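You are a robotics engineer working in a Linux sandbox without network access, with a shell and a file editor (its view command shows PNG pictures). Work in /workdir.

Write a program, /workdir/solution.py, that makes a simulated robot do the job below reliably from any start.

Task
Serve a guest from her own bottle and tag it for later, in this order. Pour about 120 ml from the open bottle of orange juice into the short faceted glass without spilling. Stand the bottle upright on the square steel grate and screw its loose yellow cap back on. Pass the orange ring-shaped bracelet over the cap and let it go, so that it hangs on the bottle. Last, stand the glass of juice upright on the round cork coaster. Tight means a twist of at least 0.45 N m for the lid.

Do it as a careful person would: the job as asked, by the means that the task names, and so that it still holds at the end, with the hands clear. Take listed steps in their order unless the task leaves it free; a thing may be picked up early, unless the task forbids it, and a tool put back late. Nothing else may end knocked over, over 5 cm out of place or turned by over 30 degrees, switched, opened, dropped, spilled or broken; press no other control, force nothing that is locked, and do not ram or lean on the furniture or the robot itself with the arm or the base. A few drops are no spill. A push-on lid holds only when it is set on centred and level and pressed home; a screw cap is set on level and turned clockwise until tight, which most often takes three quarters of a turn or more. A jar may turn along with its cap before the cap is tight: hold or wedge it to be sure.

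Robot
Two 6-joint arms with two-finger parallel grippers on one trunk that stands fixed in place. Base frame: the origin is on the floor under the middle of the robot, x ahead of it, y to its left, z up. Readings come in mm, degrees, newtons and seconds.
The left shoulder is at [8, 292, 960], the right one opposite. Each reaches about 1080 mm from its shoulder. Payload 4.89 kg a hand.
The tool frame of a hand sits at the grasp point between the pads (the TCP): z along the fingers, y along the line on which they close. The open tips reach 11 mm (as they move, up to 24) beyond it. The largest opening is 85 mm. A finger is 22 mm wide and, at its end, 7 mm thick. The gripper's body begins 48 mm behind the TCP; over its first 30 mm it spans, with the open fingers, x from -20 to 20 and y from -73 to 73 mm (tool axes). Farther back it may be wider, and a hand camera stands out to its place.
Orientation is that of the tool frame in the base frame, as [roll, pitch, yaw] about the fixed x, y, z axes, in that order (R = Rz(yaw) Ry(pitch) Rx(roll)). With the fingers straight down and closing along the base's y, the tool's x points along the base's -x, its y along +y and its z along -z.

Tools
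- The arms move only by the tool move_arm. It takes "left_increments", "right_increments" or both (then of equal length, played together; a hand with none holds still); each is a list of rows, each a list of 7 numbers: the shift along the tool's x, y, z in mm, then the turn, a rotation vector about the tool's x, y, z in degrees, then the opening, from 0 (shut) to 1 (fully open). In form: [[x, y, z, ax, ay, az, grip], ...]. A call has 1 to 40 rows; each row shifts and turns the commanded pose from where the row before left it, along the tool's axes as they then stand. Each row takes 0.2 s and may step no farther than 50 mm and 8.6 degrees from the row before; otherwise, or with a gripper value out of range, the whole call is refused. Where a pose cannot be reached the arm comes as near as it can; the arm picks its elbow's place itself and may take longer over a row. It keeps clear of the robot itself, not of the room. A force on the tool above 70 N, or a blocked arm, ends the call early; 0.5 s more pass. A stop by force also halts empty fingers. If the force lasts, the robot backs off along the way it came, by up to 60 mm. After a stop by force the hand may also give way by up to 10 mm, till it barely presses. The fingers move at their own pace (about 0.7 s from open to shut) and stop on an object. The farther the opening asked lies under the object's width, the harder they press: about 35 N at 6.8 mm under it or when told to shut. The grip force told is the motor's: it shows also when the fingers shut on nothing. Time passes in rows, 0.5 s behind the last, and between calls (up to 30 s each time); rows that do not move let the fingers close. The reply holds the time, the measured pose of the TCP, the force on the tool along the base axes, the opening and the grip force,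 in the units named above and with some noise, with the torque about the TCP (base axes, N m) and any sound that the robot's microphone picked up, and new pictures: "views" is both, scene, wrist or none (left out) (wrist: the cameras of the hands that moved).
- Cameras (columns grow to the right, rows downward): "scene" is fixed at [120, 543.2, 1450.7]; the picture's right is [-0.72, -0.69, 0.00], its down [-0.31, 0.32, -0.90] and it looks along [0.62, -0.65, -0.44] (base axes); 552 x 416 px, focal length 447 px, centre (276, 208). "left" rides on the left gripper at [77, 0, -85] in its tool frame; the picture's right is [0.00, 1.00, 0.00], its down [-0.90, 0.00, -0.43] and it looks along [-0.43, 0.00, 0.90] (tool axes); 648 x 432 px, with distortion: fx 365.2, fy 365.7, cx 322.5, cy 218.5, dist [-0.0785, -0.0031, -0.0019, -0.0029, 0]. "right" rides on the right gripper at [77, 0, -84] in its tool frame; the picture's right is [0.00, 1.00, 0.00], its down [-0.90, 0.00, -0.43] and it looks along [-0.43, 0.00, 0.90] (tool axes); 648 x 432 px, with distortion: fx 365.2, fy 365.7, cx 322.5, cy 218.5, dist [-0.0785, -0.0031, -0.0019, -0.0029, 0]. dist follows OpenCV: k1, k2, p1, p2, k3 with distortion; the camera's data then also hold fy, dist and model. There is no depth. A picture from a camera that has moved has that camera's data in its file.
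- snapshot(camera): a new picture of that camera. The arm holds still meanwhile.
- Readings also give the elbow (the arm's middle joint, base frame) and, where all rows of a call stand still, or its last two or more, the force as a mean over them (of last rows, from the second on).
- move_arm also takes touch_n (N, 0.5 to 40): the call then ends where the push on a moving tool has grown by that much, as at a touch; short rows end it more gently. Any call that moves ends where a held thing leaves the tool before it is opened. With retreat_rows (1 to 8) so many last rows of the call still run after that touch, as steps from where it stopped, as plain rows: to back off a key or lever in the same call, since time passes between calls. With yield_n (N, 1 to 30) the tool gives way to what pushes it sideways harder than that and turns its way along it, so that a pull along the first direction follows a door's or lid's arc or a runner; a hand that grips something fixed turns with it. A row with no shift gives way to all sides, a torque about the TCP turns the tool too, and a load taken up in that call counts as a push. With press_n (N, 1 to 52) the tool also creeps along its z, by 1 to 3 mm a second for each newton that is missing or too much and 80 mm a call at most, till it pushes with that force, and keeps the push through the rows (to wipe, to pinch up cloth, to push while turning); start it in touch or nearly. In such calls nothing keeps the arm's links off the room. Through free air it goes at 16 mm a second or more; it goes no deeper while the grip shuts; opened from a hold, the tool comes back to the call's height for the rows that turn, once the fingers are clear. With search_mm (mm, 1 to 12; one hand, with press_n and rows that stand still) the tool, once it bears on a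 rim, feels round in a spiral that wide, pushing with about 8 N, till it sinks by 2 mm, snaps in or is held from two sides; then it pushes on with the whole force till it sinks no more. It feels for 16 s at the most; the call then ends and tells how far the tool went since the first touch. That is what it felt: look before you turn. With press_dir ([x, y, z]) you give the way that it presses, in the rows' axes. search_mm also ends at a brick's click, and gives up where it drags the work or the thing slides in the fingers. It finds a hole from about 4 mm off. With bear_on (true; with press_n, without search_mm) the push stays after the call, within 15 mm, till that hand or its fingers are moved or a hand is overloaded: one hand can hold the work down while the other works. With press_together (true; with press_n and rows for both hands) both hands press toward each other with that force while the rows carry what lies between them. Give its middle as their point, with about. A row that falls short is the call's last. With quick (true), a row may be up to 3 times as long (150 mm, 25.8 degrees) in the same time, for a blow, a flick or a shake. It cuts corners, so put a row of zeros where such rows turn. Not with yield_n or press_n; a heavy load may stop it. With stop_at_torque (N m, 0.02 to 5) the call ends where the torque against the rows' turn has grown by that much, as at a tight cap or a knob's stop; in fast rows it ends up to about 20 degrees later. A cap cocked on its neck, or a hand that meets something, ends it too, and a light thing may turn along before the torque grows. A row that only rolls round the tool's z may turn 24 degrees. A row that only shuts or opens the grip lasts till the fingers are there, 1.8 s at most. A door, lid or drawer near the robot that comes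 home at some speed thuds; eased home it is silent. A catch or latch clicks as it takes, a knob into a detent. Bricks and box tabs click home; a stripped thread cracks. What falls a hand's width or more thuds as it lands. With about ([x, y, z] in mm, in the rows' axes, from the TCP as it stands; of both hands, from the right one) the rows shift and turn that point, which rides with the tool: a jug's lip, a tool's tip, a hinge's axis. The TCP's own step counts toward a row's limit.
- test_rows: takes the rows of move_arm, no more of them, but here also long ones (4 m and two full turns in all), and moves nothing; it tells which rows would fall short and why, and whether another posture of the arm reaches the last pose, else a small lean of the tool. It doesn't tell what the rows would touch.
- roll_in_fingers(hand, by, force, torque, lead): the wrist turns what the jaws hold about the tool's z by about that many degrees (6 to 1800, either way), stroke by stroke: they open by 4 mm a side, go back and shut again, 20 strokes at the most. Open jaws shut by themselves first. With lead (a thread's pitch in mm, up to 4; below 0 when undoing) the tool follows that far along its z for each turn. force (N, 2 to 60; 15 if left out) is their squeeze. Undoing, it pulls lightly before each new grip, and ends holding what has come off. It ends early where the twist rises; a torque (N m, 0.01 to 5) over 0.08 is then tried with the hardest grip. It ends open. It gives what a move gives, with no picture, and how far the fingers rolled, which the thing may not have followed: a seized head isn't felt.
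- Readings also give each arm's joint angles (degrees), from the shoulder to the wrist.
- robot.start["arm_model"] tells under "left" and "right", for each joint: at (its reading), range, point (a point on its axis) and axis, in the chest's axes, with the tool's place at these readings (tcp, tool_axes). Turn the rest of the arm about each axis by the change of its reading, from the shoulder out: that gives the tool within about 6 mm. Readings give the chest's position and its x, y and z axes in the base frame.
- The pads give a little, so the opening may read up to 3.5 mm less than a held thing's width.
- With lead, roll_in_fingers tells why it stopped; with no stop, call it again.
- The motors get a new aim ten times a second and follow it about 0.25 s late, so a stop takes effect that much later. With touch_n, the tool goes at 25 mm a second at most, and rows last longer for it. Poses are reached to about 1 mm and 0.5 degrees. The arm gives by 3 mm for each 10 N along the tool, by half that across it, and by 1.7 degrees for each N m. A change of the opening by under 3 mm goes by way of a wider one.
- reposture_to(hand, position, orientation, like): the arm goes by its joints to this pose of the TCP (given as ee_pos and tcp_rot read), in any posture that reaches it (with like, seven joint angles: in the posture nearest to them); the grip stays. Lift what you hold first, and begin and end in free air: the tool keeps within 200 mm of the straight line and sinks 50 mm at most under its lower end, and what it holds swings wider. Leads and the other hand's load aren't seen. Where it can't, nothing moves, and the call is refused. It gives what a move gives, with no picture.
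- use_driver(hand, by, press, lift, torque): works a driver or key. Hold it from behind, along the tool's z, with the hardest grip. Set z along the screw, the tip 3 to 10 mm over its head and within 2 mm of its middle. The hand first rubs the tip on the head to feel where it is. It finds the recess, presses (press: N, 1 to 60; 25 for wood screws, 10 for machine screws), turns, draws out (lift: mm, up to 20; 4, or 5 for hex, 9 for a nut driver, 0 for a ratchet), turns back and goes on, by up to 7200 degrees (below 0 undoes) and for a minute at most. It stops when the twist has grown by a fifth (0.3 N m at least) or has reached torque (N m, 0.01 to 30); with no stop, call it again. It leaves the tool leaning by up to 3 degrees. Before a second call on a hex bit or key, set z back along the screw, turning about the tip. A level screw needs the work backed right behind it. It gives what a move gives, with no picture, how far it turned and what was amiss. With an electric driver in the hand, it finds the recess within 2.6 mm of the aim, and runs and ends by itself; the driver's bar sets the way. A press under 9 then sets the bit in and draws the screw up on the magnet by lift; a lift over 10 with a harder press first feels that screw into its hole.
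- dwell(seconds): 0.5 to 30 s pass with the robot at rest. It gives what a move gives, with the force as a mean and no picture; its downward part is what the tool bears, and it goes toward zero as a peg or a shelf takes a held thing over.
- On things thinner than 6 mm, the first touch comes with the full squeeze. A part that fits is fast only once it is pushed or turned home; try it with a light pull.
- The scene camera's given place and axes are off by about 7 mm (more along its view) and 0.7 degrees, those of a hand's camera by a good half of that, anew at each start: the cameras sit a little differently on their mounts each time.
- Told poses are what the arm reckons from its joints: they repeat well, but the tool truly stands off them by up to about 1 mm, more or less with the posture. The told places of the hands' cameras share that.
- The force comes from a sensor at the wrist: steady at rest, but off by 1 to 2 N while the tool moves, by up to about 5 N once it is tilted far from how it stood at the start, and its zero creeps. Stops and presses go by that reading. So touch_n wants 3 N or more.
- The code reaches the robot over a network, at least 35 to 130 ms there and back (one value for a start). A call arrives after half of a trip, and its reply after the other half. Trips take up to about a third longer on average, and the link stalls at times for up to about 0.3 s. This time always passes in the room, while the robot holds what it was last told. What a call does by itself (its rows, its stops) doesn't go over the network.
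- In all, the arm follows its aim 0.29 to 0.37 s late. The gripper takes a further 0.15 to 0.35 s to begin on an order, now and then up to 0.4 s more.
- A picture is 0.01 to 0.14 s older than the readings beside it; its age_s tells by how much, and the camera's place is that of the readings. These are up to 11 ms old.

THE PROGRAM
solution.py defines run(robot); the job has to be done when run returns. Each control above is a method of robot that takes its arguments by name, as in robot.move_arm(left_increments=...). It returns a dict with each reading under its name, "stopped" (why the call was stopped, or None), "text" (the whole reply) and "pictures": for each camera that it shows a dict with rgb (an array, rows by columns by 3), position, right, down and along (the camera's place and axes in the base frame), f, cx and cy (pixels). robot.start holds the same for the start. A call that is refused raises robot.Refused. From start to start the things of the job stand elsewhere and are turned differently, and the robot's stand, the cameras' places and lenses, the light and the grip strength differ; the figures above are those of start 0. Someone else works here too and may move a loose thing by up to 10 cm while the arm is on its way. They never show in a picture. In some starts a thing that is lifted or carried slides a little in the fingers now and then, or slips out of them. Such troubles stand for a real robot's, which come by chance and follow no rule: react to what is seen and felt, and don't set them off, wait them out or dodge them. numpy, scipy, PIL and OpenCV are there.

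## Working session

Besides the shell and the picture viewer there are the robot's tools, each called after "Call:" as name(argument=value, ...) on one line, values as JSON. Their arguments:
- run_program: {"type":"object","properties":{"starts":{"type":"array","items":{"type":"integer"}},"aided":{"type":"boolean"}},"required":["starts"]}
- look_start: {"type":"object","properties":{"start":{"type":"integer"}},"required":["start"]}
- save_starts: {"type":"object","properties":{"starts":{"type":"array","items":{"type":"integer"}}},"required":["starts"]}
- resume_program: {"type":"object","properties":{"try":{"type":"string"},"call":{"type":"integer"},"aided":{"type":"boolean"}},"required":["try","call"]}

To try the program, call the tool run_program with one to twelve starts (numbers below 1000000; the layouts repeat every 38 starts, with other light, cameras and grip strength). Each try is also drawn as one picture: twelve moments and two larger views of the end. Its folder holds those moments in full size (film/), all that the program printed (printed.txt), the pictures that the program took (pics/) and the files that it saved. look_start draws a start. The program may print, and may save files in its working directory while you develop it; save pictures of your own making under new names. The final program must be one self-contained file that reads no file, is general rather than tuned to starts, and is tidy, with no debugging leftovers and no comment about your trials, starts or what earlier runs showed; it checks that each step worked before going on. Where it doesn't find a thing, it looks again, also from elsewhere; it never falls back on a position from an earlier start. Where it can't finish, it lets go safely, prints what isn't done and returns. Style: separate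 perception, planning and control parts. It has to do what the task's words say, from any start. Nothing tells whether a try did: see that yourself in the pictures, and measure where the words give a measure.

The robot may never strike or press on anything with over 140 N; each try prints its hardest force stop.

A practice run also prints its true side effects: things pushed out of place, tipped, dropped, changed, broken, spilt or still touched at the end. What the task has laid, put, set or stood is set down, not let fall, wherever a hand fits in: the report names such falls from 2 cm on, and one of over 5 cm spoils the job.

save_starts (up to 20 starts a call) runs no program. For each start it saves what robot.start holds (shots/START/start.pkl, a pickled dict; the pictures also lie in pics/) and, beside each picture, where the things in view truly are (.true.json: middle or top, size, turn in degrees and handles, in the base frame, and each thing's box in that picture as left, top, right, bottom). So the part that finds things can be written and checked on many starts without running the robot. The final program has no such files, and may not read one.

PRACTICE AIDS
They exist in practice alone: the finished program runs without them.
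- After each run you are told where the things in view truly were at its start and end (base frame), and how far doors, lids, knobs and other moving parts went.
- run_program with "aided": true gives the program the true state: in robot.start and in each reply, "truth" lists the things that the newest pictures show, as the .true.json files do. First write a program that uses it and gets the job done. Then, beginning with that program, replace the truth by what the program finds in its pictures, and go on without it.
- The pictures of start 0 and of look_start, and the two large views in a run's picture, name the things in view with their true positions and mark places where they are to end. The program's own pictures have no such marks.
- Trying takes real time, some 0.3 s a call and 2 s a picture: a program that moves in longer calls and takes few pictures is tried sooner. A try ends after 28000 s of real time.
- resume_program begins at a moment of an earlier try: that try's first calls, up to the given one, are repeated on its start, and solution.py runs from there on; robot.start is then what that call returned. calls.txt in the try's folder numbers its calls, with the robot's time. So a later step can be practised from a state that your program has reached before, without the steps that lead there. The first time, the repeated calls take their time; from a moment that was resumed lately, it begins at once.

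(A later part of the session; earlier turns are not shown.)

```bash
cd /workdir; for s in 62 64; do echo == $s; grep -v screw runs/018_start$s/trace.txt | sed -n '/= tighten_cap/,/serve_glass/p' | cut -c1-200; done; echo == 68; head -12 runs/018_start68/trace.txt | cut -c1-200;  echo == 61; grep -v screw runs/018_start61/trace.txt | grep -B4 -A6 Setback | cut -c1-160
```

```text
== 62
 178 #154 ===== tighten_cap juice 113
 184 #157 spot l bottle off 2.9 err [ 2.2 -1.8] yaw 4 
 187 #159 spot l bottle off 0.2 err [ 2.  -1.7] yaw 4 
 192 #162 seized bottle left dip -0 width 73.2 force 33.6
 198 #164 cap seen, off 1.1 err [ 1.9 -0.1] yaw 4 [440.0, 1.0, 1146.0, 0]
 226 #176 cap seen, off 0.4 err [0.7 0.1] yaw 4 [441.0, 1.0, 1143.0, 0]
 226 #176 ===== hang_bracelet juice 113
 233 #179 spot r ring off 1.2 err [ 3.7 -0.6] 
 235 #181 spot r ring off 0.4 err [ 3.4 -0.3] 
 240 #184 seized ring right dip 90 width 62.5 force 34.2
 242 #186 hold ring true-believed [-3.1  0.3 -0.3] tilt 0/0  
 249 #188 hold ring true-believed [-2.2 -2.   0.3] tilt 0/0  
 249 #188 cap seen, off 40.8 err [-26.  -30.8] yaw 4 [441.0, 1.0, 1143.0, 0]
Setback: the bracelet caught on the cap.
 264 #195 hold ring true-believed [-2.6 -0.8 -0.5] tilt 4/1  SLID?
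Setback: the right arm was stopped in row 14 (right hand): the arm was blocked (forearm on something outside); the commanded pose is now the measured one.
 272 #200 hold ring true-believed [-3.1 -0.6  0.1] tilt 4/0  SLID?
Setback: the right arm was stopped in row 13 (right hand): the arm was blocked (forearm on something outside); the commanded pose is now the measured one.
 282 #205 hold ring true-believed [-3.5 -1.3 -0.5] tilt 4/0  SLID?
Setback: the right arm was stopped in row 14 (right hand): the arm was blocked (forearm on something outside); the commanded pose is now the measured one.
 285 #206 ===== leave juice 113
 289 #210 hold ring true-believed [-3.7 -1.  -0. ] tilt 4/0  SLID?
While letting go: the right arm was stopped in row 15 (right hand): the arm was blocked (forearm on something outside); the commanded pose is now the measured one.
Not done: stand the bottle on the grate.
Not done: hang the bracelet on the bottle.
Not done: stand the glass on the coaster.
calls 212 pics 88 wall 1905 cpu 18 sim 292.3
== 64
 187 #145 ===== tighten_cap juice 119
 193 #148 spot l bottle off 6.0 err [ 4. -4.] yaw -3 
 198 #151 spot l bottle off 0.3 err [ 3.9 -3.8] yaw -3 
 204 #154 seized bottle left dip 0 width 72.8 force 32.5
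 210 #156 cap seen, off 3.5 err [ 0.6 -0.2] yaw -4 [642.0, -183.0, 1146.0, 0]
 240 #168 cap seen, off 0.6 err [0.1 0.1] yaw -3 [642.0, -183.0, 1143.0, 0]
 240 #168 ===== hang_bracelet juice 119
 248 #171 spot r ring off 2.0 err [ 0.3 -1.2] 
 252 #174 spot r ring off 0.5 err [ 0.8 -1.4] 
 257 #177 seized ring right dip 90 width 69.4 force 32.4
 259 #179 hold ring true-believed [ 2.2 -0.3 -0. ] tilt 0/0  
 265 #181 hold ring true-believed [-0.6  0.6 -1.5] tilt 1/0  
 265 #181 cap seen, off 31.2 err [-29.  -11.2] yaw -3 [642.0, -183.0, 1143.0, 0]
Setback: the bracelet caught on the cap.
 281 #188 hold ring true-believed [-1.3  0.5 -1.2] tilt 5/0  SLID?
 286 #189 release ring at [ 220.1   -0.5 -191.2]
 291 #192 spot r ring off 1.6 err [ 1.5 -0.8] 
 291 #192 ===== stand_bottle juice 119
 300 #195 spot l bottle off 33.4 err [ 3.6 -4. ] yaw 1 MOVED?
 306 #200 found bottle [ 644.6 -184.   914. ] err [ 2.6 -1. ] yaw 1
 311 #203 spot l bottle off 3.1 err [ 3.1 -4. ] yaw 1 
 315 #205 spot l bottle off 0.3 err [ 3.4 -3.8] yaw 1 
 321 #208 seized bottle left dip 0 width 73.1 force 33.0
 323 #210 hold bottle true-believed [-2.9  1.8  0.2] tilt 0/0  
 326 #212 spot r grate off 10.3 err [-4.1 -0.3] 
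 328 #214 hold bottle true-believed [-3.5  1.8 -0.8] tilt 0/0  
same? grate True seen 0.69 corr 0.87 
same? grate True seen 0.50 corr 0.75 
 340 #220 spot l bottle off 1.3 err [ 3.  -1.5] yaw 1 
 340 #220 ===== hang_bracelet juice 119
 349 #223 spot r ring off 1.6 err [ 0.1 -1.7] 
 353 #226 spot r ring off 0.3 err [-0.2 -1.7] 
 358 #229 seized ring right dip 90 width 63.2 force 32.6
 361 #231 hold ring true-believed [ 0.1  1.6 -0.2] tilt 0/0  
 366 #233 hold ring true-believed [0.4 1.7 0.2] tilt 0/0  
 366 #233 cap seen, off 4.4 err [-1.2 -0.2] yaw 1 [640.0, -183.0, 1143.0, 0]
 374 #236 release ring at [0.9 0.1 1.7]
on bottle? ring True score 0.33 off 1.6
 379 #239 ===== serve_glass juice 119
== 68
Setback: the right arm has no free way.
Setback: the right arm has no free way.
Setback: the right arm has no free way.
Setback: the right arm has no free way.
 123 #61 ===== leave juice 0
Not done: find the things.
Not done: pour the juice.
Not done: stand the bottle on the grate.
Not done: set the cap on.
Not done: screw the cap tight.
Not done: hang the bracelet on the bottle.
Not done: stand the glass on the coaster.
== 61
 250 #168 spot r ring off 2.1 err [1.8 1.4] 
 253 #170 spot r ring off 0.2 err [2.  1.4] 
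 258 #173 seized ring right dip 75 width 62.1 force 31.0
 260 #175 hold ring true-believed [-2.1 -1.3 -0. ] tilt 0/0  
Setback: the right arm was stopped in row 19 (right hand): the held thing left the tool; the commanded pose is now the measured one.
 276 #183 found ring [ 885.8 -179.1  900. ] err [0.8 1.9]
 276 #183 ===== hang_bracelet juice 110
 282 #186 spot r ring off 1.3 err [2.1 2.2] 
 285 #188 spot r ring off 0.4 err [1.7 1.9] 
 290 #191 seized ring right dip 75 width 64.0 force 31.7
 292 #193 hold ring true-believed [-3.1 -2.5 -0. ] tilt 0/0  
```

View /workdir/runs/018_start62/film.png

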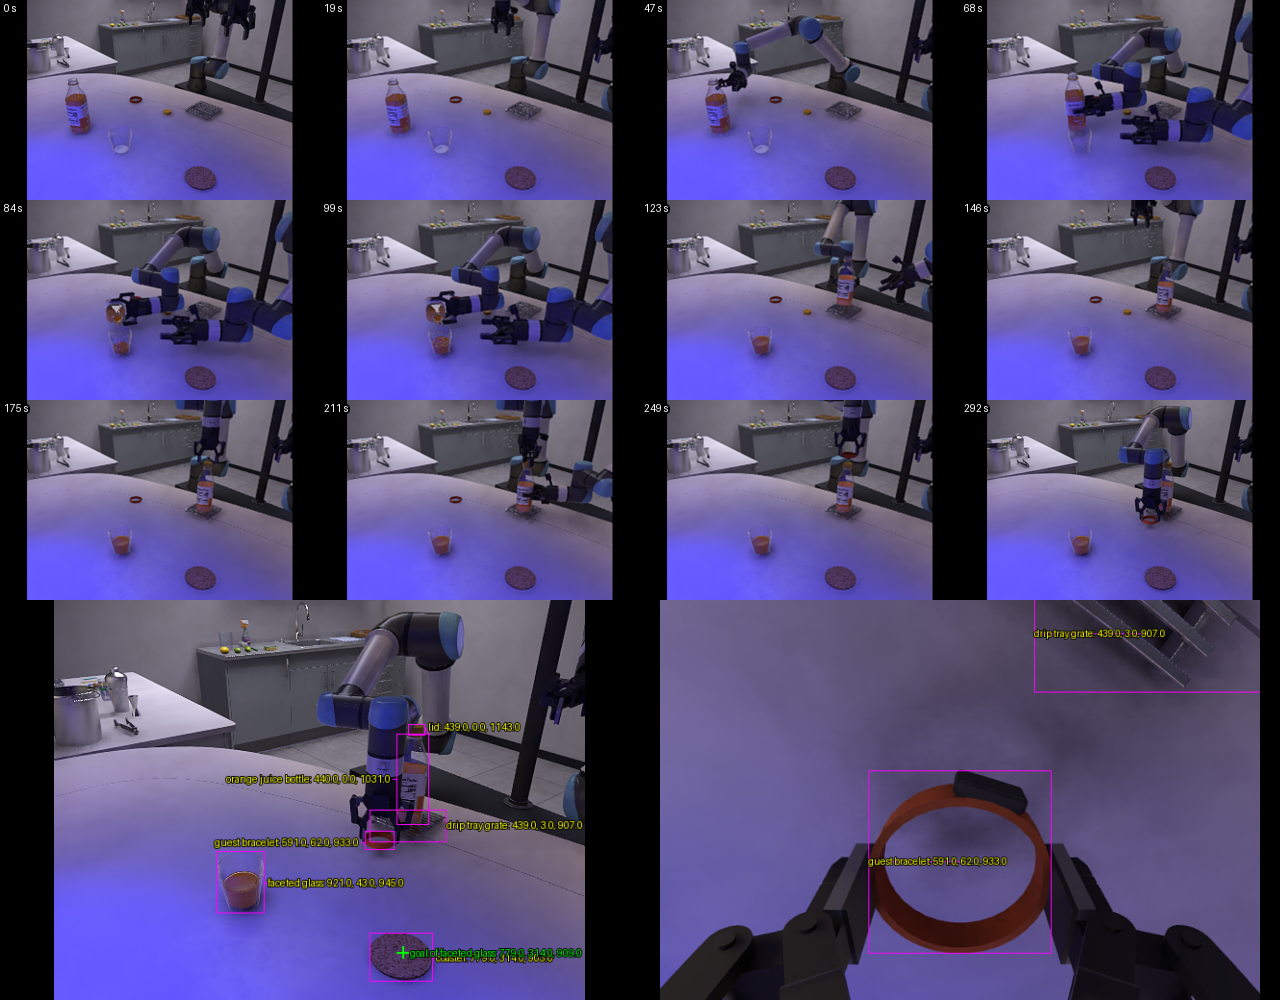

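```bash
cd /workdir && wc -l src/*.py && ls runs | tail -15 && cat src/a_base.py
```

```text
   130 src/a_base.py
   231 src/b_see_core.py
   313 src/b_see_things.py
   262 src/c_plan_core.py
   414 src/d_plan_tasks.py
   147 src/e_control.py
   469 src/f_bench.py
   301 src/g_job.py
  2267 total
016_start59
016_start77
017_start47
018_start61
018_start62
018_start63
018_start64
018_start66
018_start67
018_start68
018_start70
018_start73
018_start74
018_start75
018_start85
"""Serve a guest from her own bottle and tag it for later.

The robot pours the juice, stands the bottle on the grate, screws its cap on, hangs the bracelet
on it and stands the glass on the coaster.  The file has five parts: shapes and geometry,
perception, planning, control, and the job itself.  Units are mm, degrees, N and ml.
"""
import contextlib
import copy
import itertools
import math
from collections import namedtuple

import cv2
import numpy as np
from scipy.spatial import ConvexHull
from scipy.spatial.distance import cdist
from scipy.spatial.transform import Rotation

# ======================================================================================
# Shapes and geometry
# ======================================================================================

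SIDES = ("left", "right")
UP = np.array([0.0, 0.0, 1.0])
TABLE = 900.0                       # height of the counter
FULL_OPENING = 85.0

# The size of each thing: its height, and the radius that its foot print fits in.
HEIGHT = {"bottle": 238.0, "glass": 90.0, "cap": 15.0, "ring": 14.0, "coaster": 6.0, "grate": 14.0}
RADIUS = {"bottle": 42.0, "glass": 42.0, "cap": 20.5, "ring": 35.0, "coaster": 50.0, "grate": 92.0}
VESSELS = ("bottle", "glass")
BASES = ("grate", "coaster")
GRATE_SIDE = 136.0
BOTTLE_MOUTH = 232.0                # height of the open bottle
MOUTH_RADIUS = 16.0
SEAT = {"cap": 225.0, "ring": 181.0}  # how high over the bottle's foot each comes to lie when it is laid on

# Where a thing stands: the middle of its foot, and how it is turned.
Place = namedtuple("Place", "foot yaw")


class Trouble(Exception):
    """A step did not work out."""


def other(side):
    return SIDES[1 - SIDES.index(side)]


def wrap(angle, period=360.0):
    return (angle + period / 2) % period - period / 2


def unit(v):
    v = np.asarray(v, float)
    return v / np.maximum(np.linalg.norm(v, axis=-1, keepdims=True), 1e-9)


def dot(a, b):
    return (a * b).sum(-1)


def gap(a, b):
    """Distance of two points on the floor plan."""
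    return math.hypot(a[0] - b[0], a[1] - b[1])


def bearing(v):
    return np.degrees(np.arctan2(v[..., 1], v[..., 0]))


def direction(heading):
    h = np.radians(heading)
    return np.stack([np.cos(h), np.sin(h), np.zeros_like(h)], -1)


def shift(offset):
    """Poses (4 x 4) that only move by the offsets."""
    offset = np.asarray(offset, float)
    poses = np.tile(np.eye(4), offset.shape[:-1] + (1, 1))
    poses[..., :3, 3] = offset
    return poses


def spin(axis, degrees):
    """Poses that only turn about an axis through the origin."""
    vector = np.asarray(degrees, float)[..., None] * unit(axis)
    poses = shift(np.zeros_like(vector))
    turns = Rotation.from_rotvec(vector.reshape(-1, 3), degrees=True).as_matrix()
    poses[..., :3, :3] = turns.reshape(vector.shape + (3,))
    return poses


def frame(foot, heading):
    """Upright frames at a foot point, with x along the heading."""
    return shift(foot) @ spin(UP, heading)


def transform(poses, points):
    """The points (M x 3) as each of the poses places them."""
    return points @ np.swapaxes(poses[..., :3, :3], -1, -2) + poses[..., None, :3, 3]


def turn_between(a, b):
    """Rotation vector from pose a to pose b, in the axes of a."""
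    return Rotation.from_matrix(a[:3, :3].T @ b[:3, :3]).as_rotvec(degrees=True)


def tool_pose(dip, camera_up, ahead=0.0, up=0.0):
    """The tool in an upright frame: the fingers point along x, `dip` below level, and close level."""
    z = np.array([math.cos(math.radians(dip)), 0.0, -math.sin(math.radians(dip))])
    y = np.array([0.0, -1.0 if camera_up else 1.0, 0.0])
    pose = shift([ahead, 0.0, up])
    pose[:3, :3] = np.column_stack([np.cross(y, z), y, z])
    return pose


def between(a, b, fractions, twist=0.0):
    """Poses on the straight way from a to b; `twist` adds a roll about the tool's z."""
    fractions = np.asarray(fractions, float)
    turns = Rotation.from_rotvec(fractions[:, None] * turn_between(a, b), degrees=True).as_matrix()
    poses = shift(a[:3, 3] + fractions[:, None] * (b[:3, 3] - a[:3, 3]))
    poses[:, :3, :3] = a[:3, :3] @ turns
    return poses @ spin(UP, twist * fractions)


def tip_reach(opening):
    """How far the finger tips stand out beyond the TCP."""
    return math.sqrt(57.0 ** 2 - (opening / 2 - 5.5) ** 2) - 32.8
```

```bash
cd /workdir && cat src/g_job.py
```

```text
# ======================================================================================
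# The job
# ======================================================================================

PORTION = 120.0
TIGHT = 0.62                        # the twist that the cap is turned to, in N m
JUST_TIGHT = 0.5                    # enough if the fingers slip on the cap before that
THREAD_DEPTH = 2.8                  # how far the cap sinks as it is screwed on
PECKS = 9
SETBACKS = 10


class Job:
    """The steps of the job, in their order, and what has been achieved."""

    def __init__(self, robot):
        self.bench = Bench(robot)
        self.arms = self.bench.arms
        self.achieved = set()

    def open_steps(self):
        steps = (("find the things", self.survey, "surveyed" in self.achieved),
                 ("pour the juice", self.pour, "poured" in self.achieved),
                 ("stand the bottle on the grate", self.stand_bottle, self.stands_on("bottle", "grate")),
                 ("set the cap on", self.set_cap_on, "cap" in self.achieved),
                 ("screw the cap tight", self.tighten_cap, "tight" in self.achieved),
                 ("hang the bracelet on the bottle", self.hang_bracelet, "ring" in self.achieved),
                 ("stand the glass on the coaster", self.serve_glass, self.stands_on("glass", "coaster")))
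        return [(words, step) for words, step, done in steps if not done]

    def stands_on(self, name, base):
        places = self.bench.places
        return {name, base} <= places.keys() - self.bench.lost and gap(places[name].foot, places[base].foot) < 20

    def survey(self):
        self.bench.survey()
        self.achieved.add("surveyed")

    # ---- pouring ----

    def pour(self):
        """Takes the bottle and pours the portion while the other hand watches the glass."""
        bench, arms = self.bench, self.arms
        bench.make_way(lambda room: plan_pour(room).cost, ("glass", "bottle"))
        side = bench.take("bottle", lambda room: plan_pour(room).grasp)
        watcher = other(side)
        bench.set_posture(watcher, True)
        for _ in range(ATTEMPTS):
            plan = plan_tipping(bench.room(), side, bench.held_grip(side))
            if not np.isfinite(plan.cost):
                raise Trouble("the bottle cannot be tipped over the glass")
            upright = pouring_frames(bench.places["glass"].foot, plan.heading, plan.sense, [0]) @ arms.load[side].tool
            if bench.confirm(watcher, "glass", 40.0, clear_of=upright):
                bench.travel(side, upright[0])
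                bench.check_hold(side)
                bench.travel(watcher, plan.watch)
                if bench.spot(watcher, "glass") < 15:
                    return self.tip(side, plan)
        raise Trouble("the glass does not stay in one place")

    def tip(self, side, plan):
        """Tips the bottle by what the other hand's camera sees in the glass, and rights it again."""
        bench, arms = self.bench, self.arms
        glass, tilt = bench.places["glass"].foot, 0.0

        def tip_to(goal, pace):
            nonlocal tilt
            tilts = np.linspace(tilt, goal, 2 + int(abs(goal - tilt) / 4))[1:]
            arms.move(side, pouring_frames(glass, plan.heading, plan.sense, tilts) @ arms.load[side].tool, pace)
            tilt = goal

        def measure():
            bench.juice = juice_in_glass(bench.view(other(side)), glass)
            return arms.readings["time"], tilt, bench.juice

        def fill():
            history = [measure()]
            while (step := pouring_step(history, PORTION)) is not None:
                if tilt + step > STEEPEST_TILT or len(history) > 80:
                    raise Trouble("the juice does not arrive in the glass")
                if len(history) % 4 == 1:
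                    bench.check_hold(side)
                tip_to(tilt + step, BRISK)
                history.append(measure())

        try:
            tip_to(60.0, STEADY)
            for round_ in range(ATTEMPTS):
                fill()
                last = tilt
                tip_to(last - 12, BRISK)
                arms.wait(3.0)
                if measure()[2] > PORTION - 10 - 2 * round_:
                    self.achieved.add("poured")
                    return
                tip_to(last - 0.5, STEADY)
            raise Trouble("the glass does not fill")
        finally:
            tip_to(0.0, STEADY)

    def stand_bottle(self):
        """Sets the bottle on the grate, turned so that a hand can hold it while the cap is tightened."""
        bench = self.bench
        side = bench.take("bottle", lambda room: plan_move(room, "bottle", top_of(room, "grate")))
        bench.put_on(side, "grate", tightening_costs(bench.room()))

    # ---- capping and tagging ----

    def fetch(self, name):
        """Brings the cap or the bracelet over the bottle's neck; gives the hand and its heading."""
        bench = self.bench
        bench.make_way(lambda room: plan_fetching(room, name).cost, (name,))
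        side = bench.take(name, lambda room: plan_fetching(room, name))
        if name == "cap" and is_upside_down(bench.latest[side], bench.held_pose(side)):
            side = bench.turn_cap_over(side)
        lowering = plan_lowering(bench.room(), side, name, bench.held_grip(side))
        if not np.isfinite(lowering.cost):
            raise Trouble(f"the {name} cannot be brought over the bottle")
        over = bench.places["bottle"].foot + (HEIGHT["bottle"] + 27) * UP
        bench.travel(side, frame(over, lowering.heading) @ self.arms.load[side].tool)
        return side, lowering.heading

    def leave_on_bottle(self, side, name):
        """Lets go of the cap or the bracelet and looks whether it stays on the bottle."""
        bench, foot = self.bench, self.bench.places["bottle"].foot
        bench.release(side)
        if not lies_on_bottle(name, bench.view(side), foot):
            bench.note_fall(name, frame(foot, 0.0))
            raise Trouble(f"the {name} is not to be seen on the bottle")
        self.achieved.add(name)

    def centre_on_neck(self, view):
        """Takes the open bottle's place from its collar in a view from above."""
        bottle = self.bench.places["bottle"]
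        foot = find_collar(view, bottle.foot)
        if foot is None:
            self.bench.lost.add("bottle")
            raise Trouble("the neck is not where it was")
        self.bench.places["bottle"] = bottle._replace(foot=foot)

    def centre_on_cap(self, view, height):
        """Takes the capped bottle's place from its cap, at that height over the seat; tells how far off it was."""
        bottle = self.bench.places["bottle"]
        cap = locate(LOOKS["cap"], view, Place(seat_of(self.bench.room(), "cap") + height * UP, 0.0), 15.0)
        if cap is None:
            self.bench.lost.add("bottle")
            raise Trouble("the cap is not to be seen on the bottle")
        self.bench.places["bottle"] = bottle._replace(foot=np.append(cap.foot[:2], bottle.foot[2]))
        return gap(cap.foot, bottle.foot)

    def set_cap_on(self):
        """Lowers the cap over the neck, trying a little to one side whenever it catches on the rim."""
        bench, arms = self.bench, self.arms
        side, heading = self.fetch("cap")

        def seat():
            return frame(seat_of(bench.room(), "cap"), heading)

        def over_seat(spot, height):
            return seat() @ shift((*spot, height)) @ arms.load[side].tool

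        for height in (40.0, 15.0):
            arms.move(side, [over_seat(peeking_spot(arms.load[side].tool), height)], GENTLE)
            self.centre_on_neck(bench.check_hold(side))
        misses = []
        while len(misses) < PECKS:
            spot = next_peck(misses)
            arms.move(side, [over_seat(spot, 13.0)], PROBE)
            if not arms.feel(side, over_seat(spot, -7.0), 3.0):
                raise Trouble("the cap did not meet the neck")
            *spot, height = (np.linalg.inv(seat()) @ bench.held_pose(side))[:3, 3]
            if height < 3.5:
                return self.leave_on_bottle(side, "cap")
            misses.append(spot)
        arms.move(side, [over_seat((0, 0), 40.0)], GENTLE)
        raise Trouble("the cap does not go on")

    def tighten_cap(self):
        """One hand holds the bottle while the other turns the cap."""
        bench, arms = self.bench, self.arms
        bench.make_way(lambda room: plan_tightening(room).cost, ("glass", "ring"))
        holder = plan_tightening(bench.room()).side
        if holder is None:
            raise Trouble("there is no room to hold the bottle and turn its cap")
        side = other(holder)
        bench.set_posture(side, False)
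        _, hold = bench.seize("bottle", lambda room: plan_holding(room, holder)
                              if self.stands_on("bottle", "grate") else NO_GRASP)
        bottle = arms.pose(holder) @ np.linalg.inv(hold)
        bench.places["bottle"] = Place(ground_under(bench.room(), bottle[:3, 3]), bearing(bottle[:3, 0]))
        screw = plan_turning(bench.room(side), side)
        if not np.isfinite(screw.cost):
            raise Trouble("there is no room to turn the cap")

        def over_seat(height):
            return frame(seat_of(bench.room(), "cap") + height * UP, screw.first) @ screw.grip.tool

        arms.command[side] = screw.grip.opening
        bench.travel(side, over_seat(35.0))
        self.centre_on_cap(bench.view(side, seat_of(bench.room(), "cap")), 0.0)
        if arms.feel(side, over_seat(0.0), 8.0, PROBE):
            raise Trouble("the fingers met the cap")
        self.turn_cap(screw)
        self.achieved.add("tight")
        arms.grip(side, screw.grip.opening)
        bench.back_off(side, "cap", screw.grip.tool)
        arms.grip(holder, FULL_OPENING)
        bench.back_off(holder, "bottle", hold)
        self.centre_on_cap(bench.view(side, seat_of(bench.room(), "cap")), -THREAD_DEPTH)

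    def turn_cap(self, screw):
        """Turns the cap clockwise, stroke by stroke: briskly while it runs free, then in small steps until tight."""
        arms, side, tool = self.arms, screw.side, screw.grip.tool
        seat, twists = seat_of(self.bench.room(), "cap"), []

        def cap():
            return arms.pose(side) @ np.linalg.inv(tool)

        for _ in range(math.ceil(800 / (screw.first - screw.last))):
            idle = arms.twist(side, seat)
            arms.grip(side, 0.0)
            for _ in range(60):
                if not self.bench.grips(side, "cap") or cap()[2, 3] < seat[2] - THREAD_DEPTH - 5:
                    raise Trouble("the cap is not between the fingers")
                if not 5 < (left := (bearing(cap()[:3, 0]) - screw.last) % 360) < 340:
                    break
                if not twists or len(twists) > 4 and max(twists[-3:]) < 0.12:
                    twists = [0.0] if arms.screw(side, cap()[:3, 3], min(left, 190.0), until=0.2) else []
                    continue
                arms.screw(side, cap()[:3, 3], 4.0)
                twists.append(arms.twist(side, seat) - idle)
                if twists[-1] > TIGHT or len(twists) > 5 and min(twists[-5:]) > JUST_TIGHT:
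                    return
            arms.grip(side, WIDTH["cap"] + 12)
            foot = np.append(seat[:2], cap()[2, 3])
            arms.move(side, frame(foot, np.linspace(screw.last, screw.first, 12)) @ tool, BRISK, 1.0)
        raise Trouble("the cap does not get tight")

    def hang_bracelet(self):
        """Lowers the bracelet over the cap until it meets the bottle's shoulder, and lets it go."""
        bench, arms = self.bench, self.arms
        side, heading = self.fetch("ring")

        def over_seat(height):
            return frame(seat_of(bench.room(), "ring") + height * UP, heading) @ arms.load[side].tool

        self.centre_on_cap(bench.check_hold(side), -THREAD_DEPTH)
        arms.move(side, [over_seat(HEIGHT["bottle"] - SEAT["ring"] + 10)], GENTLE, 1.0)
        if not arms.feel(side, over_seat(15.0), 4.0, PROBE):
            arms.feel(side, over_seat(0.0), 3.0)
        if bench.held_pose(side)[2, 3] > seat_of(bench.room(), "ring")[2] + 30:
            arms.move(side, [over_seat(90.0)], GENTLE)
            raise Trouble("the bracelet caught on the cap")
        self.leave_on_bottle(side, "ring")

    def serve_glass(self):
        def plan(room):
            return plan_move(room, "glass", top_of(room, "coaster"))

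        bench = self.bench
        bench.make_way(lambda room: plan(room).cost, ("glass",))
        side = bench.take("glass", plan)
        bench.put_on(side, "coaster")
        if not shows_cork(bench.latest[side], bench.places["coaster"].foot):
            bench.find(side, "coaster")

    # ---- all in all ----

    def work(self):
        """Takes the first open step again and again, recovering from setbacks."""
        setbacks, shaken = 0, False
        for _ in range(40):
            if not self.open_steps() or setbacks > SETBACKS:
                return
            try:
                if shaken:
                    self.achieved |= self.bench.recover()
                shaken = False
                self.open_steps()[0][1]()
            except Exception as trouble:
                print(f"Setback: {trouble}.")
                setbacks, shaken = setbacks + 1, True

    def leave(self):
        """Sets down what is still held and takes the hands away."""
        for side in SIDES:
            for action in (self.bench.free_hands, lambda: self.arms.load[side] and self.bench.put_aside(side),
                           lambda: self.bench.park(side)):
                try:
                    action()
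                except Exception as trouble:
                    print(f"While letting go: {trouble}.")


def run(robot):
    job = Job(robot)
    job.work()
    job.leave()
    for words, _ in job.open_steps():
        print(f"Not done: {words}.")
```

```bash
cd /workdir && cat src/f_bench.py
```

```text
WITHIN_A_PUSH = 125.0               # how far from its known place a thing is looked for at first


class Bench:
    """The two arms at the counter and what is known of the things on it: looks, takes and puts."""

    def __init__(self, robot):
        self.arms = Arms(robot)
        self.mounts = {side: told_mount(robot.start["pictures"][side], self.arms.pose(side)) for side in SIDES}
        self.places = {}                # of the things that stand free
        self.lost = set()               # things that fell and have not been seen since
        self.floor = TABLE              # the arms stay above it
        self.juice = 0.0                # in the glass
        self.latest = {}                # each hand's last view

    # ---- getting about ----

    def room(self, side=None):
        """The counter as it is known; for one arm, with the other arm where it stands."""
        room = Room(self.arms.models, self.places, self.floor)
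        return room.beside(self.arms.stance(other(side)), self.arms.pose(other(side))) if side else room

    @contextlib.contextmanager
    def keeping_high(self):
        """Raises the hands and keeps them above all things, while it is not known where one of them is."""
        for side in filter(self.arms.is_mobile, SIDES):
            if (missing := OVER_ALL_THINGS + 110 - self.arms.pose(side)[2, 3]) > 30:
                self.go_to_any(side, shift(np.outer((1.0, 0.7, 0.4), missing * UP)) @ self.arms.pose(side))
        self.floor = OVER_ALL_THINGS
        try:
            yield
        finally:
            self.floor = TABLE

    def go_to_any(self, side, goals):
        """Goes round all that is known to the first of the poses that it can get to; tells whether it did."""
        arms = self.arms
        for goal in goals:
            if close_to(arms.pose(side), goal):
                return True
            if (path := self.room(side).route(arms.stance(side), arms.pose(side), goal)) is not None:
                arms.move(side, path, STEADY if arms.load[side] else BRISK)
                return True
        return False

    def travel(self, side, goal):
        """Goes to a pose; if need be, the other hand makes room."""
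        if not self.go_to_any(side, [goal]):
            self.park(other(side), clear_of=[goal])
            if not self.go_to_any(side, [goal]):
                raise Trouble(f"the {side} arm has no free way")

    def park(self, side, clear_of=()):
        """Takes a hand, if it is idle, out of the way, also of the poses that the other one is going to."""
        arms, room = self.arms, self.room(side)
        if arms.is_shut(side):
            return
        if len(clear_of):
            room = room.beside(arms.stance(other(side)), np.array(clear_of))
        poses = np.array(rest_poses(side, arms.stance(side).flipped))
        costs = room.cost(arms.stance(side), poses[:, None]) + 0.3 * np.arange(len(poses))
        self.go_to_any(side, poses[np.argsort(costs)])

    def set_posture(self, side, flipped):
        if self.arms.stance(side).flipped != flipped:
            self.park(other(side))
            self.travel(side, flipping_pose(side, not flipped))
            self.arms.reposture(side, flipping_pose(side, flipped), flipped)

    # ---- looking ----

    def view(self, side, target=None):
        """A new view that leaves out the other arm, or as much of it as is nearer than a target."""
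        arms, load = self.arms, self.arms.load[other(side)]
        view = View(arms.picture(side), arms.pose(side), arms.width(side), self.mounts[side])
        solids = [ball[:3] + ball[3] * unit(grid((1, 1, 1), 1)) for ball in self.room(side).balls if ball[3] > 0]
        solids += [solid_of(load.name, self.held_pose(other(side)))] if load else []
        depth = np.inf if target is None else np.linalg.norm(target - view.eye)
        self.latest[side] = view.hide(solid for solid in solids if cdist(solid, [view.eye]).min() < depth)
        return view

    def look_of(self, name):
        return served_look(self.juice) if name == "glass" and self.juice > 30 else LOOKS[name]

    def overview(self, side, stops):
        views = []
        self.park(other(side))
        for flipped, pose in stops:
            self.set_posture(side, flipped)
            if self.go_to_any(side, [pose]):
                views.append(self.view(side))
        self.park(side)
        return views

    def survey(self):
        """Finds out how the cameras sit, and where all things are."""
        views = []
        for side in SIDES:
            with self.keeping_high():
                own = self.overview(side, survey_stops(side, 0))
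            self.mounts[side] = mount_from_pads(own, self.mounts[side])
            views += [view.mounted(self.mounts[side]) for view in own]
        for name in ("bottle", "grate", "coaster", "cap", "ring", "glass"):
            self.search_counter(name, views)

    def search_counter(self, name, views):
        """Finds a thing anywhere on the counter, taking more pictures until the views show it."""
        bases = [None] + [n for n in BASES if name in self.lost - set(BASES)]
        for round_ in range(1, 5):
            if views:
                score, place, clear = max((self.search_on(base, name, views) for base in bases), key=lambda r: r[0])
                if score >= 0.7 * self.look_of(name).least:
                    return self.note_place(name, place, clear)
            with self.keeping_high():
                for side in SIDES:
                    if round_ < 4 and not self.arms.is_shut(side):
                        views += self.overview(side, survey_stops(side, round_))
        raise Trouble(f"the {name} is nowhere to be seen")

    def search_on(self, base, name, views):
        """The score and place of a thing on a base or the bare counter, and the views with other things left out."""
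        solids = [solid_of(n, frame(*p)) for n, p in self.places.items() if n not in (name, base)]
        clear, area = [view.without(solids) for view in views], WORK_AREA
        if base:
            x, y, z = top_of(self.room(), base)
            area = (x - RADIUS[base], y - RADIUS[base]), (x + RADIUS[base], y + RADIUS[base]), z
        place, score = search(self.look_of(name), clear, *area)
        return score, place, clear

    def note_place(self, name, place, views):
        """Enters where the views show a thing, on whatever lies under it there."""
        foot = ground_under(self.room().without(name), place.foot)
        if foot[2] != place.foot[2]:
            place = refine(self.look_of(name), views, Place(foot, place.yaw))[0]
        self.places[name] = place._replace(yaw=chip_yaw(views, place.foot)) if name == "ring" else place
        self.lost.discard(name)

    def spot(self, side, name, slack=0.0):
        """One look at a thing from where the hand is; tells how far it is from where it was thought to be.

        Within the slack, its known place stands.
        """
        view, known = self.view(side, self.places[name].foot), self.places[name]
        in_front = [solid_of(n, frame(*p)) for n, p in self.places.items()
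                    if HEIGHT[n] > max(50, HEIGHT[name]) and (n == "bottle" or self.juice > 30)
                    and gap(p.foot, view.eye) < gap(known.foot, view.eye) + 20]
        place = locate(self.look_of(name), view.without(in_front), known, WITHIN_A_PUSH)
        if place is None:
            return np.inf
        off = gap(place.foot, known.foot)
        if off >= slack:
            self.note_place(name, place._replace(yaw=known.yaw) if name == "bottle" and off < 12 else place, [view])
        return off

    def go_to_see(self, side, target, pitch, distance, clear_of=()):
        """Brings a hand's camera to where it sees a point well; tells whether it could.

        The other hand makes way if it hides the point; `clear_of` are poses that it is going to.
        """
        arms, mate = self.arms, other(side)

        def looks(room):
            later = room.beside(arms.stance(mate), np.array(clear_of)) if len(clear_of) else room
            return plan_look(room, later, arms.stance(side), arms.pose(side), target, pitch, distance)

        if self.go_to_any(side, looks(self.room(side))):
            return True
        if arms.is_mobile(mate) and len(looks(self.room())):
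            for pose in plan_standing_off(self.room(mate), arms.stance(mate), [arms.pose(mate), *clear_of[:1]]):
                if len(looks(self.room().beside(arms.stance(mate), pose))) and self.go_to_any(mate, [pose]):
                    return self.go_to_any(side, looks(self.room(side)))
        return False

    def middle_of(self, name):
        return self.places[name].foot + min(HEIGHT[name] / 2, 60) * UP

    def confirm(self, side, name, pitch, slack=0.0, clear_of=()):
        """Has an idle hand look whether a thing still stands about where it did; if not, finds it."""
        known = self.places[name]
        in_view = any(self.go_to_see(side, self.middle_of(name), pitch, 330.0, poses) for poses in (clear_of, ()))
        if not in_view or not np.isfinite(self.spot(side, name, slack)):
            self.find(side, name)
        return gap(self.places[name].foot, known.foot) < 15

    def find(self, side, name):
        """Looks for a thing that is not where it was thought to be: from above, then all over the counter."""
        views = []
        self.lost.add(name)
        for hand, pitch, distance in ((side, 60, 430), (other(side), 60, 430), (side, 42, 470)):
            if len(views) < 2 and not self.arms.is_shut(hand):
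                if self.go_to_see(hand, self.middle_of(name), pitch, distance):
                    views.append(self.view(hand))
        self.search_counter(name, views)

    def is_on_bottle(self, side, name):
        """Has an idle hand look whether the cap or the bracelet, if it fell near the bottle, lies on it."""
        bottle = self.places.get("bottle")
        if bottle is None or gap(bottle.foot, self.places[name].foot) > 90:
            return False
        self.set_posture(side, False)
        return (self.go_to_see(side, bottle.foot + SEAT[name] * UP, 60.0, 230.0)
                and lies_on_bottle(name, self.view(side), bottle.foot))

    def nearest_hand(self, name):
        """The idle hand that is nearest to a thing."""
        arms = self.arms
        return min(SIDES, key=lambda side: (arms.is_shut(side), gap(arms.pose(side)[:3, 3], self.places[name].foot)))

    # ---- taking ----

    def held_pose(self, side):
        return self.arms.pose(side) @ np.linalg.inv(self.arms.load[side].tool)

    def held_grip(self, side):
        name, tool = self.arms.load[side]
        flipped = self.arms.stance(side).flipped
        roll = np.sign(self.arms.roll(side)) if name in VESSELS and not flipped else 0
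        return Grip(flipped, tool, min(FULL_OPENING, WIDTH[name] + 24), 0.0, roll)

    def grips(self, side, name):
        return abs(self.arms.width(side) - WIDTH[name]) < WIDTH_SLACK

    def holds(self, side):
        load = self.arms.load[side]
        return load is not None and self.arms.width(side) > WIDTH[load.name] - WIDTH_SLACK

    def hand_with(self, name):
        return next((side for side, load in self.arms.load.items() if load and load.name == name), None)

    def take(self, name, plan):
        """Has a hand lift a thing, unless one holds it already; gives that hand."""
        if not self.hand_with(name):
            side, tool = self.seize(name, plan)
            self.arms.load[side] = Load(name, tool)
            height = self.places.pop(name).foot[2] + LIFT
            for _ in range(2):
                if (missing := height - self.held_pose(side)[2, 3]) > 8:
                    self.arms.move(side, [shift(missing * UP) @ self.arms.pose(side)], GENTLE)
                    self.check_hold(side)
        return self.hand_with(name)

    def seize(self, name, plan):
        """Closes a hand on a thing in the way that `plan` finds best; gives the hand and its pose on the thing."""
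        arms = self.arms
        for _ in range(ATTEMPTS):
            grasp = plan(self.room())
            if not np.isfinite(grasp.cost):
                raise Trouble(f"there is no way to take the {name}")
            side, heading = grasp.side, self.reach(name, grasp)
            if heading is None:
                continue
            tool = np.linalg.inv(frame(self.places[name].foot, heading)) @ arms.pose(side)
            tool[1, 3] = 0.0
            arms.grip(side, 0.0)
            if self.grips(side, name):
                return side, self.true_hold(side, name, tool)
            arms.grip(side, grasp.grip.opening)
            self.back_off(side, name, tool)
            self.find(side, name)
        raise Trouble(f"the {name} could not be taken")

    def true_hold(self, side, name, tool):
        """The tool's pose on a thing that it has just closed on, with the depth of the grip taken from a look."""
        if name == "glass":
            return tool
        thing = self.arms.pose(side) @ np.linalg.inv(tool)
        ahead, score = offset_in_hand(name, self.view(side), thing, np.eye(3)[0], (-10, 10))
        return shift((-ahead, 0, 0)) @ tool if score > 0.3 else tool

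    def reach(self, name, grasp):
        """Brings the open fingers round a thing, looking on the way; gives the heading, or None to plan anew."""
        arms, side, grip, heading = self.arms, grasp.side, grasp.grip, grasp.heading
        far, near, *_, hold = approach(name, grip.tool)

        def pose(step):
            return frame(self.places[name].foot, heading) @ step

        self.set_posture(side, grip.flipped)
        self.park(other(side), clear_of=[pose(far), pose(hold)])
        arms.command[side] = grip.opening
        self.travel(side, pose(far))
        start = arms.pose(side)
        for step, slack in ((near, 20.0), (hold, 10.0)):
            off = self.spot(side, name)
            heading = plan_grasp(self.room(side), side, name, grip, heading).heading if off <= slack else None
            if heading is None:
                break
            if step is near:
                arms.move(side, [pose(near)], GENTLE, 1.0)
            elif not arms.feel(side, pose(hold), 8.0, PROBE):
                return heading
        arms.move(side, [start], GENTLE)
        if not np.isfinite(off) or off > 20 and name == "bottle":
            self.find(side, name)
        return None

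    def follow_slide(self, side):
        """Looks how far down a hand's thing has slid in the fingers; tells whether it still sits well."""
        name, tool = self.arms.load[side]
        if not self.holds(side):
            raise Trouble(f"the {name} slipped out")
        slide, sits_well = slide_in_hand(name, self.view(side), self.held_pose(side))
        self.arms.load[side] = Load(name, shift(-slide * UP) @ tool)
        return sits_well

    def check_hold(self, side):
        """Makes sure that a hand's thing sits well enough to work with; gives the view."""
        if not self.follow_slide(side):
            raise Trouble(f"the {self.arms.load[side].name} sits badly in the fingers")
        return self.latest[side]

    def turn_cap_over(self, giver):
        """Passes the cap, held upside down, to the other hand, which takes it by its top; gives that hand."""
        arms, taker = self.arms, other(giver)
        grip = plan_taking_over(self.room(), taker)
        handovers = plan_handovers(self.room(), giver, arms.load[giver].tool, grip)
        self.set_posture(taker, False)
        arms.command[taker] = grip.opening
        for give, (ready, *_, take) in itertools.islice(handovers, 8):
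            self.park(taker, clear_of=[give])
            if not self.go_to_any(giver, [give]):
                continue
            self.check_hold(giver)
            if self.go_to_any(taker, [ready]):
                if arms.feel(taker, take, 8.0, PROBE):
                    raise Trouble("the fingers met the cap")
                arms.grip(taker, 0.0)
                if not self.grips(taker, "cap"):
                    raise Trouble("the other hand missed the cap")
                arms.load[taker] = Load("cap", grip.tool)
                self.release(giver)
                arms.load[taker] = Load("cap", self.true_hold(taker, "cap", grip.tool))
                self.park(giver)
                return taker
        raise Trouble("the cap cannot be passed from hand to hand")

    # ---- putting ----

    def back_off(self, side, name, tool):
        """Draws the open fingers away from a thing, the way they came."""
        thing = self.arms.pose(side) @ np.linalg.inv(tool)
        first, *rest = thing @ approach(name, tool)[-2::-1]
        room, stance = self.room(), self.arms.stance(side)
        self.arms.move(side, [first, *itertools.takewhile(lambda pose: room.in_reach(stance, pose), rest)], GENTLE)

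    def release(self, side):
        """Opens the hand, leaving its thing where it is, and backs off."""
        arms, (name, tool) = self.arms, self.arms.load[side]
        arms.grip(side, self.held_grip(side).opening)
        arms.load[side] = None
        self.back_off(side, name, tool)

    def landing(self, side, foot, extra=0.0):
        """Poses of the hand for setting its thing down: over the foot point, then on its way out."""
        name, grip = self.arms.load[side].name, self.held_grip(side)
        placing = plan_setting_down(self.room(), side, name, grip, foot, extra)
        if not np.isfinite(placing.cost):
            raise Trouble(f"there is no way to set the {name} down")
        return frame(foot, placing.heading) @ np.array([shift(LIFT * UP) @ grip.tool, *approach(name, grip.tool)])

    def lower(self, side):
        """Lowers the held thing; tells whether it came to stand on what should be under it."""
        foot = self.held_pose(side)[:3, 3]
        drop = foot[2] - ground_under(self.room(), foot)[2]
        return self.arms.feel(side, shift(-(drop + 10) * UP) @ self.arms.pose(side), 4.0)

    def let_stand(self, side):
        """Lets go of a thing that stands, and looks whether it stayed."""
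        name, thing = self.arms.load[side].name, self.held_pose(side)
        self.places[name] = Place(ground_under(self.room(), thing[:3, 3]), bearing(thing[:3, 0]))
        self.release(side)
        if not np.isfinite(self.spot(side, name, slack=6.0)):
            self.find(side, name)

    def put_at(self, side, foot):
        self.travel(side, self.landing(side, foot)[0])
        self.follow_slide(side)
        if not self.lower(side):
            raise Trouble(f"the {self.arms.load[side].name} met nothing to stand on")
        self.let_stand(side)

    def put_on(self, side, base, extra=0.0):
        """Sets the held thing on the grate or coaster, which the other hand keeps an eye on."""
        watcher, doubted = other(side), False

        def base_has_stayed():
            return doubted or looks_the_same(before, self.view(watcher), base, self.places[base].foot)

        for _ in range(ATTEMPTS):
            ways = self.landing(side, top_of(self.room(), base), extra)
            if not self.confirm(watcher, base, 55.0, 15.0, ways):
                doubted = False
                continue
            before = self.latest[watcher]
            self.travel(side, ways[0])
            self.follow_slide(side)
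            if base_has_stayed():
                if self.lower(side) and base_has_stayed():
                    return self.let_stand(side)
                self.arms.move(side, ways[:1], GENTLE)
            doubted = True
        raise Trouble(f"the {base} does not stay in one place")

    def put_aside(self, side):
        """Sets the held thing down on the nearest clear spot that the hand gets to."""
        name, room = self.arms.load[side].name, self.room()
        below = np.append(self.held_pose(side)[:2, 3], TABLE)
        spots = sorted(free_spots(room, name), key=lambda spot: gap(spot, below))
        if spots and gap(spots[0], below) < 90 and elbow_room(room, name, below) > 20:
            spots.insert(0, below)
        for most, spot in itertools.product((AWKWARD / 2, np.inf), spots):
            if plan_setting_down(room, side, name, self.held_grip(side), spot).cost < most:
                return self.put_at(side, spot)
        raise Trouble(f"there is no room to set the {name} down")

    def make_way(self, judge, names):
        """Moves one of the things to a better spot if the step that `judge` prices is too awkward as they stand."""
        if (cost := judge(self.room())) > AWKWARD:
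            for name in names:
                relayed, spot = plan_relay(self.room(), name, judge)
                if relayed + 2 < cost:
                    return self.put_at(self.take(name, lambda room: plan_move(room, name, spot)), spot)

    # ---- after a setback ----

    def note_fall(self, name, pose):
        """Enters a thing as lost, somewhere below the pose that it last had."""
        self.places[name] = Place(ground_under(self.room(), pose[:3, 3]), bearing(pose[:3, 0]))
        self.lost.add(name)

    def free_hands(self):
        """Opens the hands that carry nothing and draws them out of whatever they are close to."""
        arms = self.arms
        for side in SIDES:
            if self.holds(side):
                continue
            if arms.load[side]:
                self.note_fall(arms.load[side].name, self.held_pose(side))
                arms.load[side] = None
            arms.grip(side, FULL_OPENING)
            here, room = arms.pose(side), self.room(side)
            if not np.isfinite(room.cost(arms.stance(side), here[None, None])[0]):
                ways = np.array([here @ shift((0, 0, -back)) for back in (60, 100, 30)] + [shift(70 * UP) @ here])
                ways = ways[room.in_reach(arms.stance(side), ways)]
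                if len(ways):
                    arms.move(side, [ways[room.cost(arms.stance(side), ways[:, None]).argmin()]], GENTLE)

    def recover(self):
        """Gets the hands clear, finds what has gone astray, and sets down what is still held.

        Gives the names of the things that have come to lie on the bottle.
        """
        self.arms.wait(2.0)
        self.free_hands()
        on_bottle = set()
        for name in sorted(self.lost):
            side = self.nearest_hand(name)
            if name in SEAT and self.is_on_bottle(side, name):
                on_bottle.add(name)
                self.lost.remove(name)
                del self.places[name]
            else:
                self.find(side, name)
        for side in SIDES:
            if self.arms.load[side]:
                self.put_aside(side)
        return on_bottle
```

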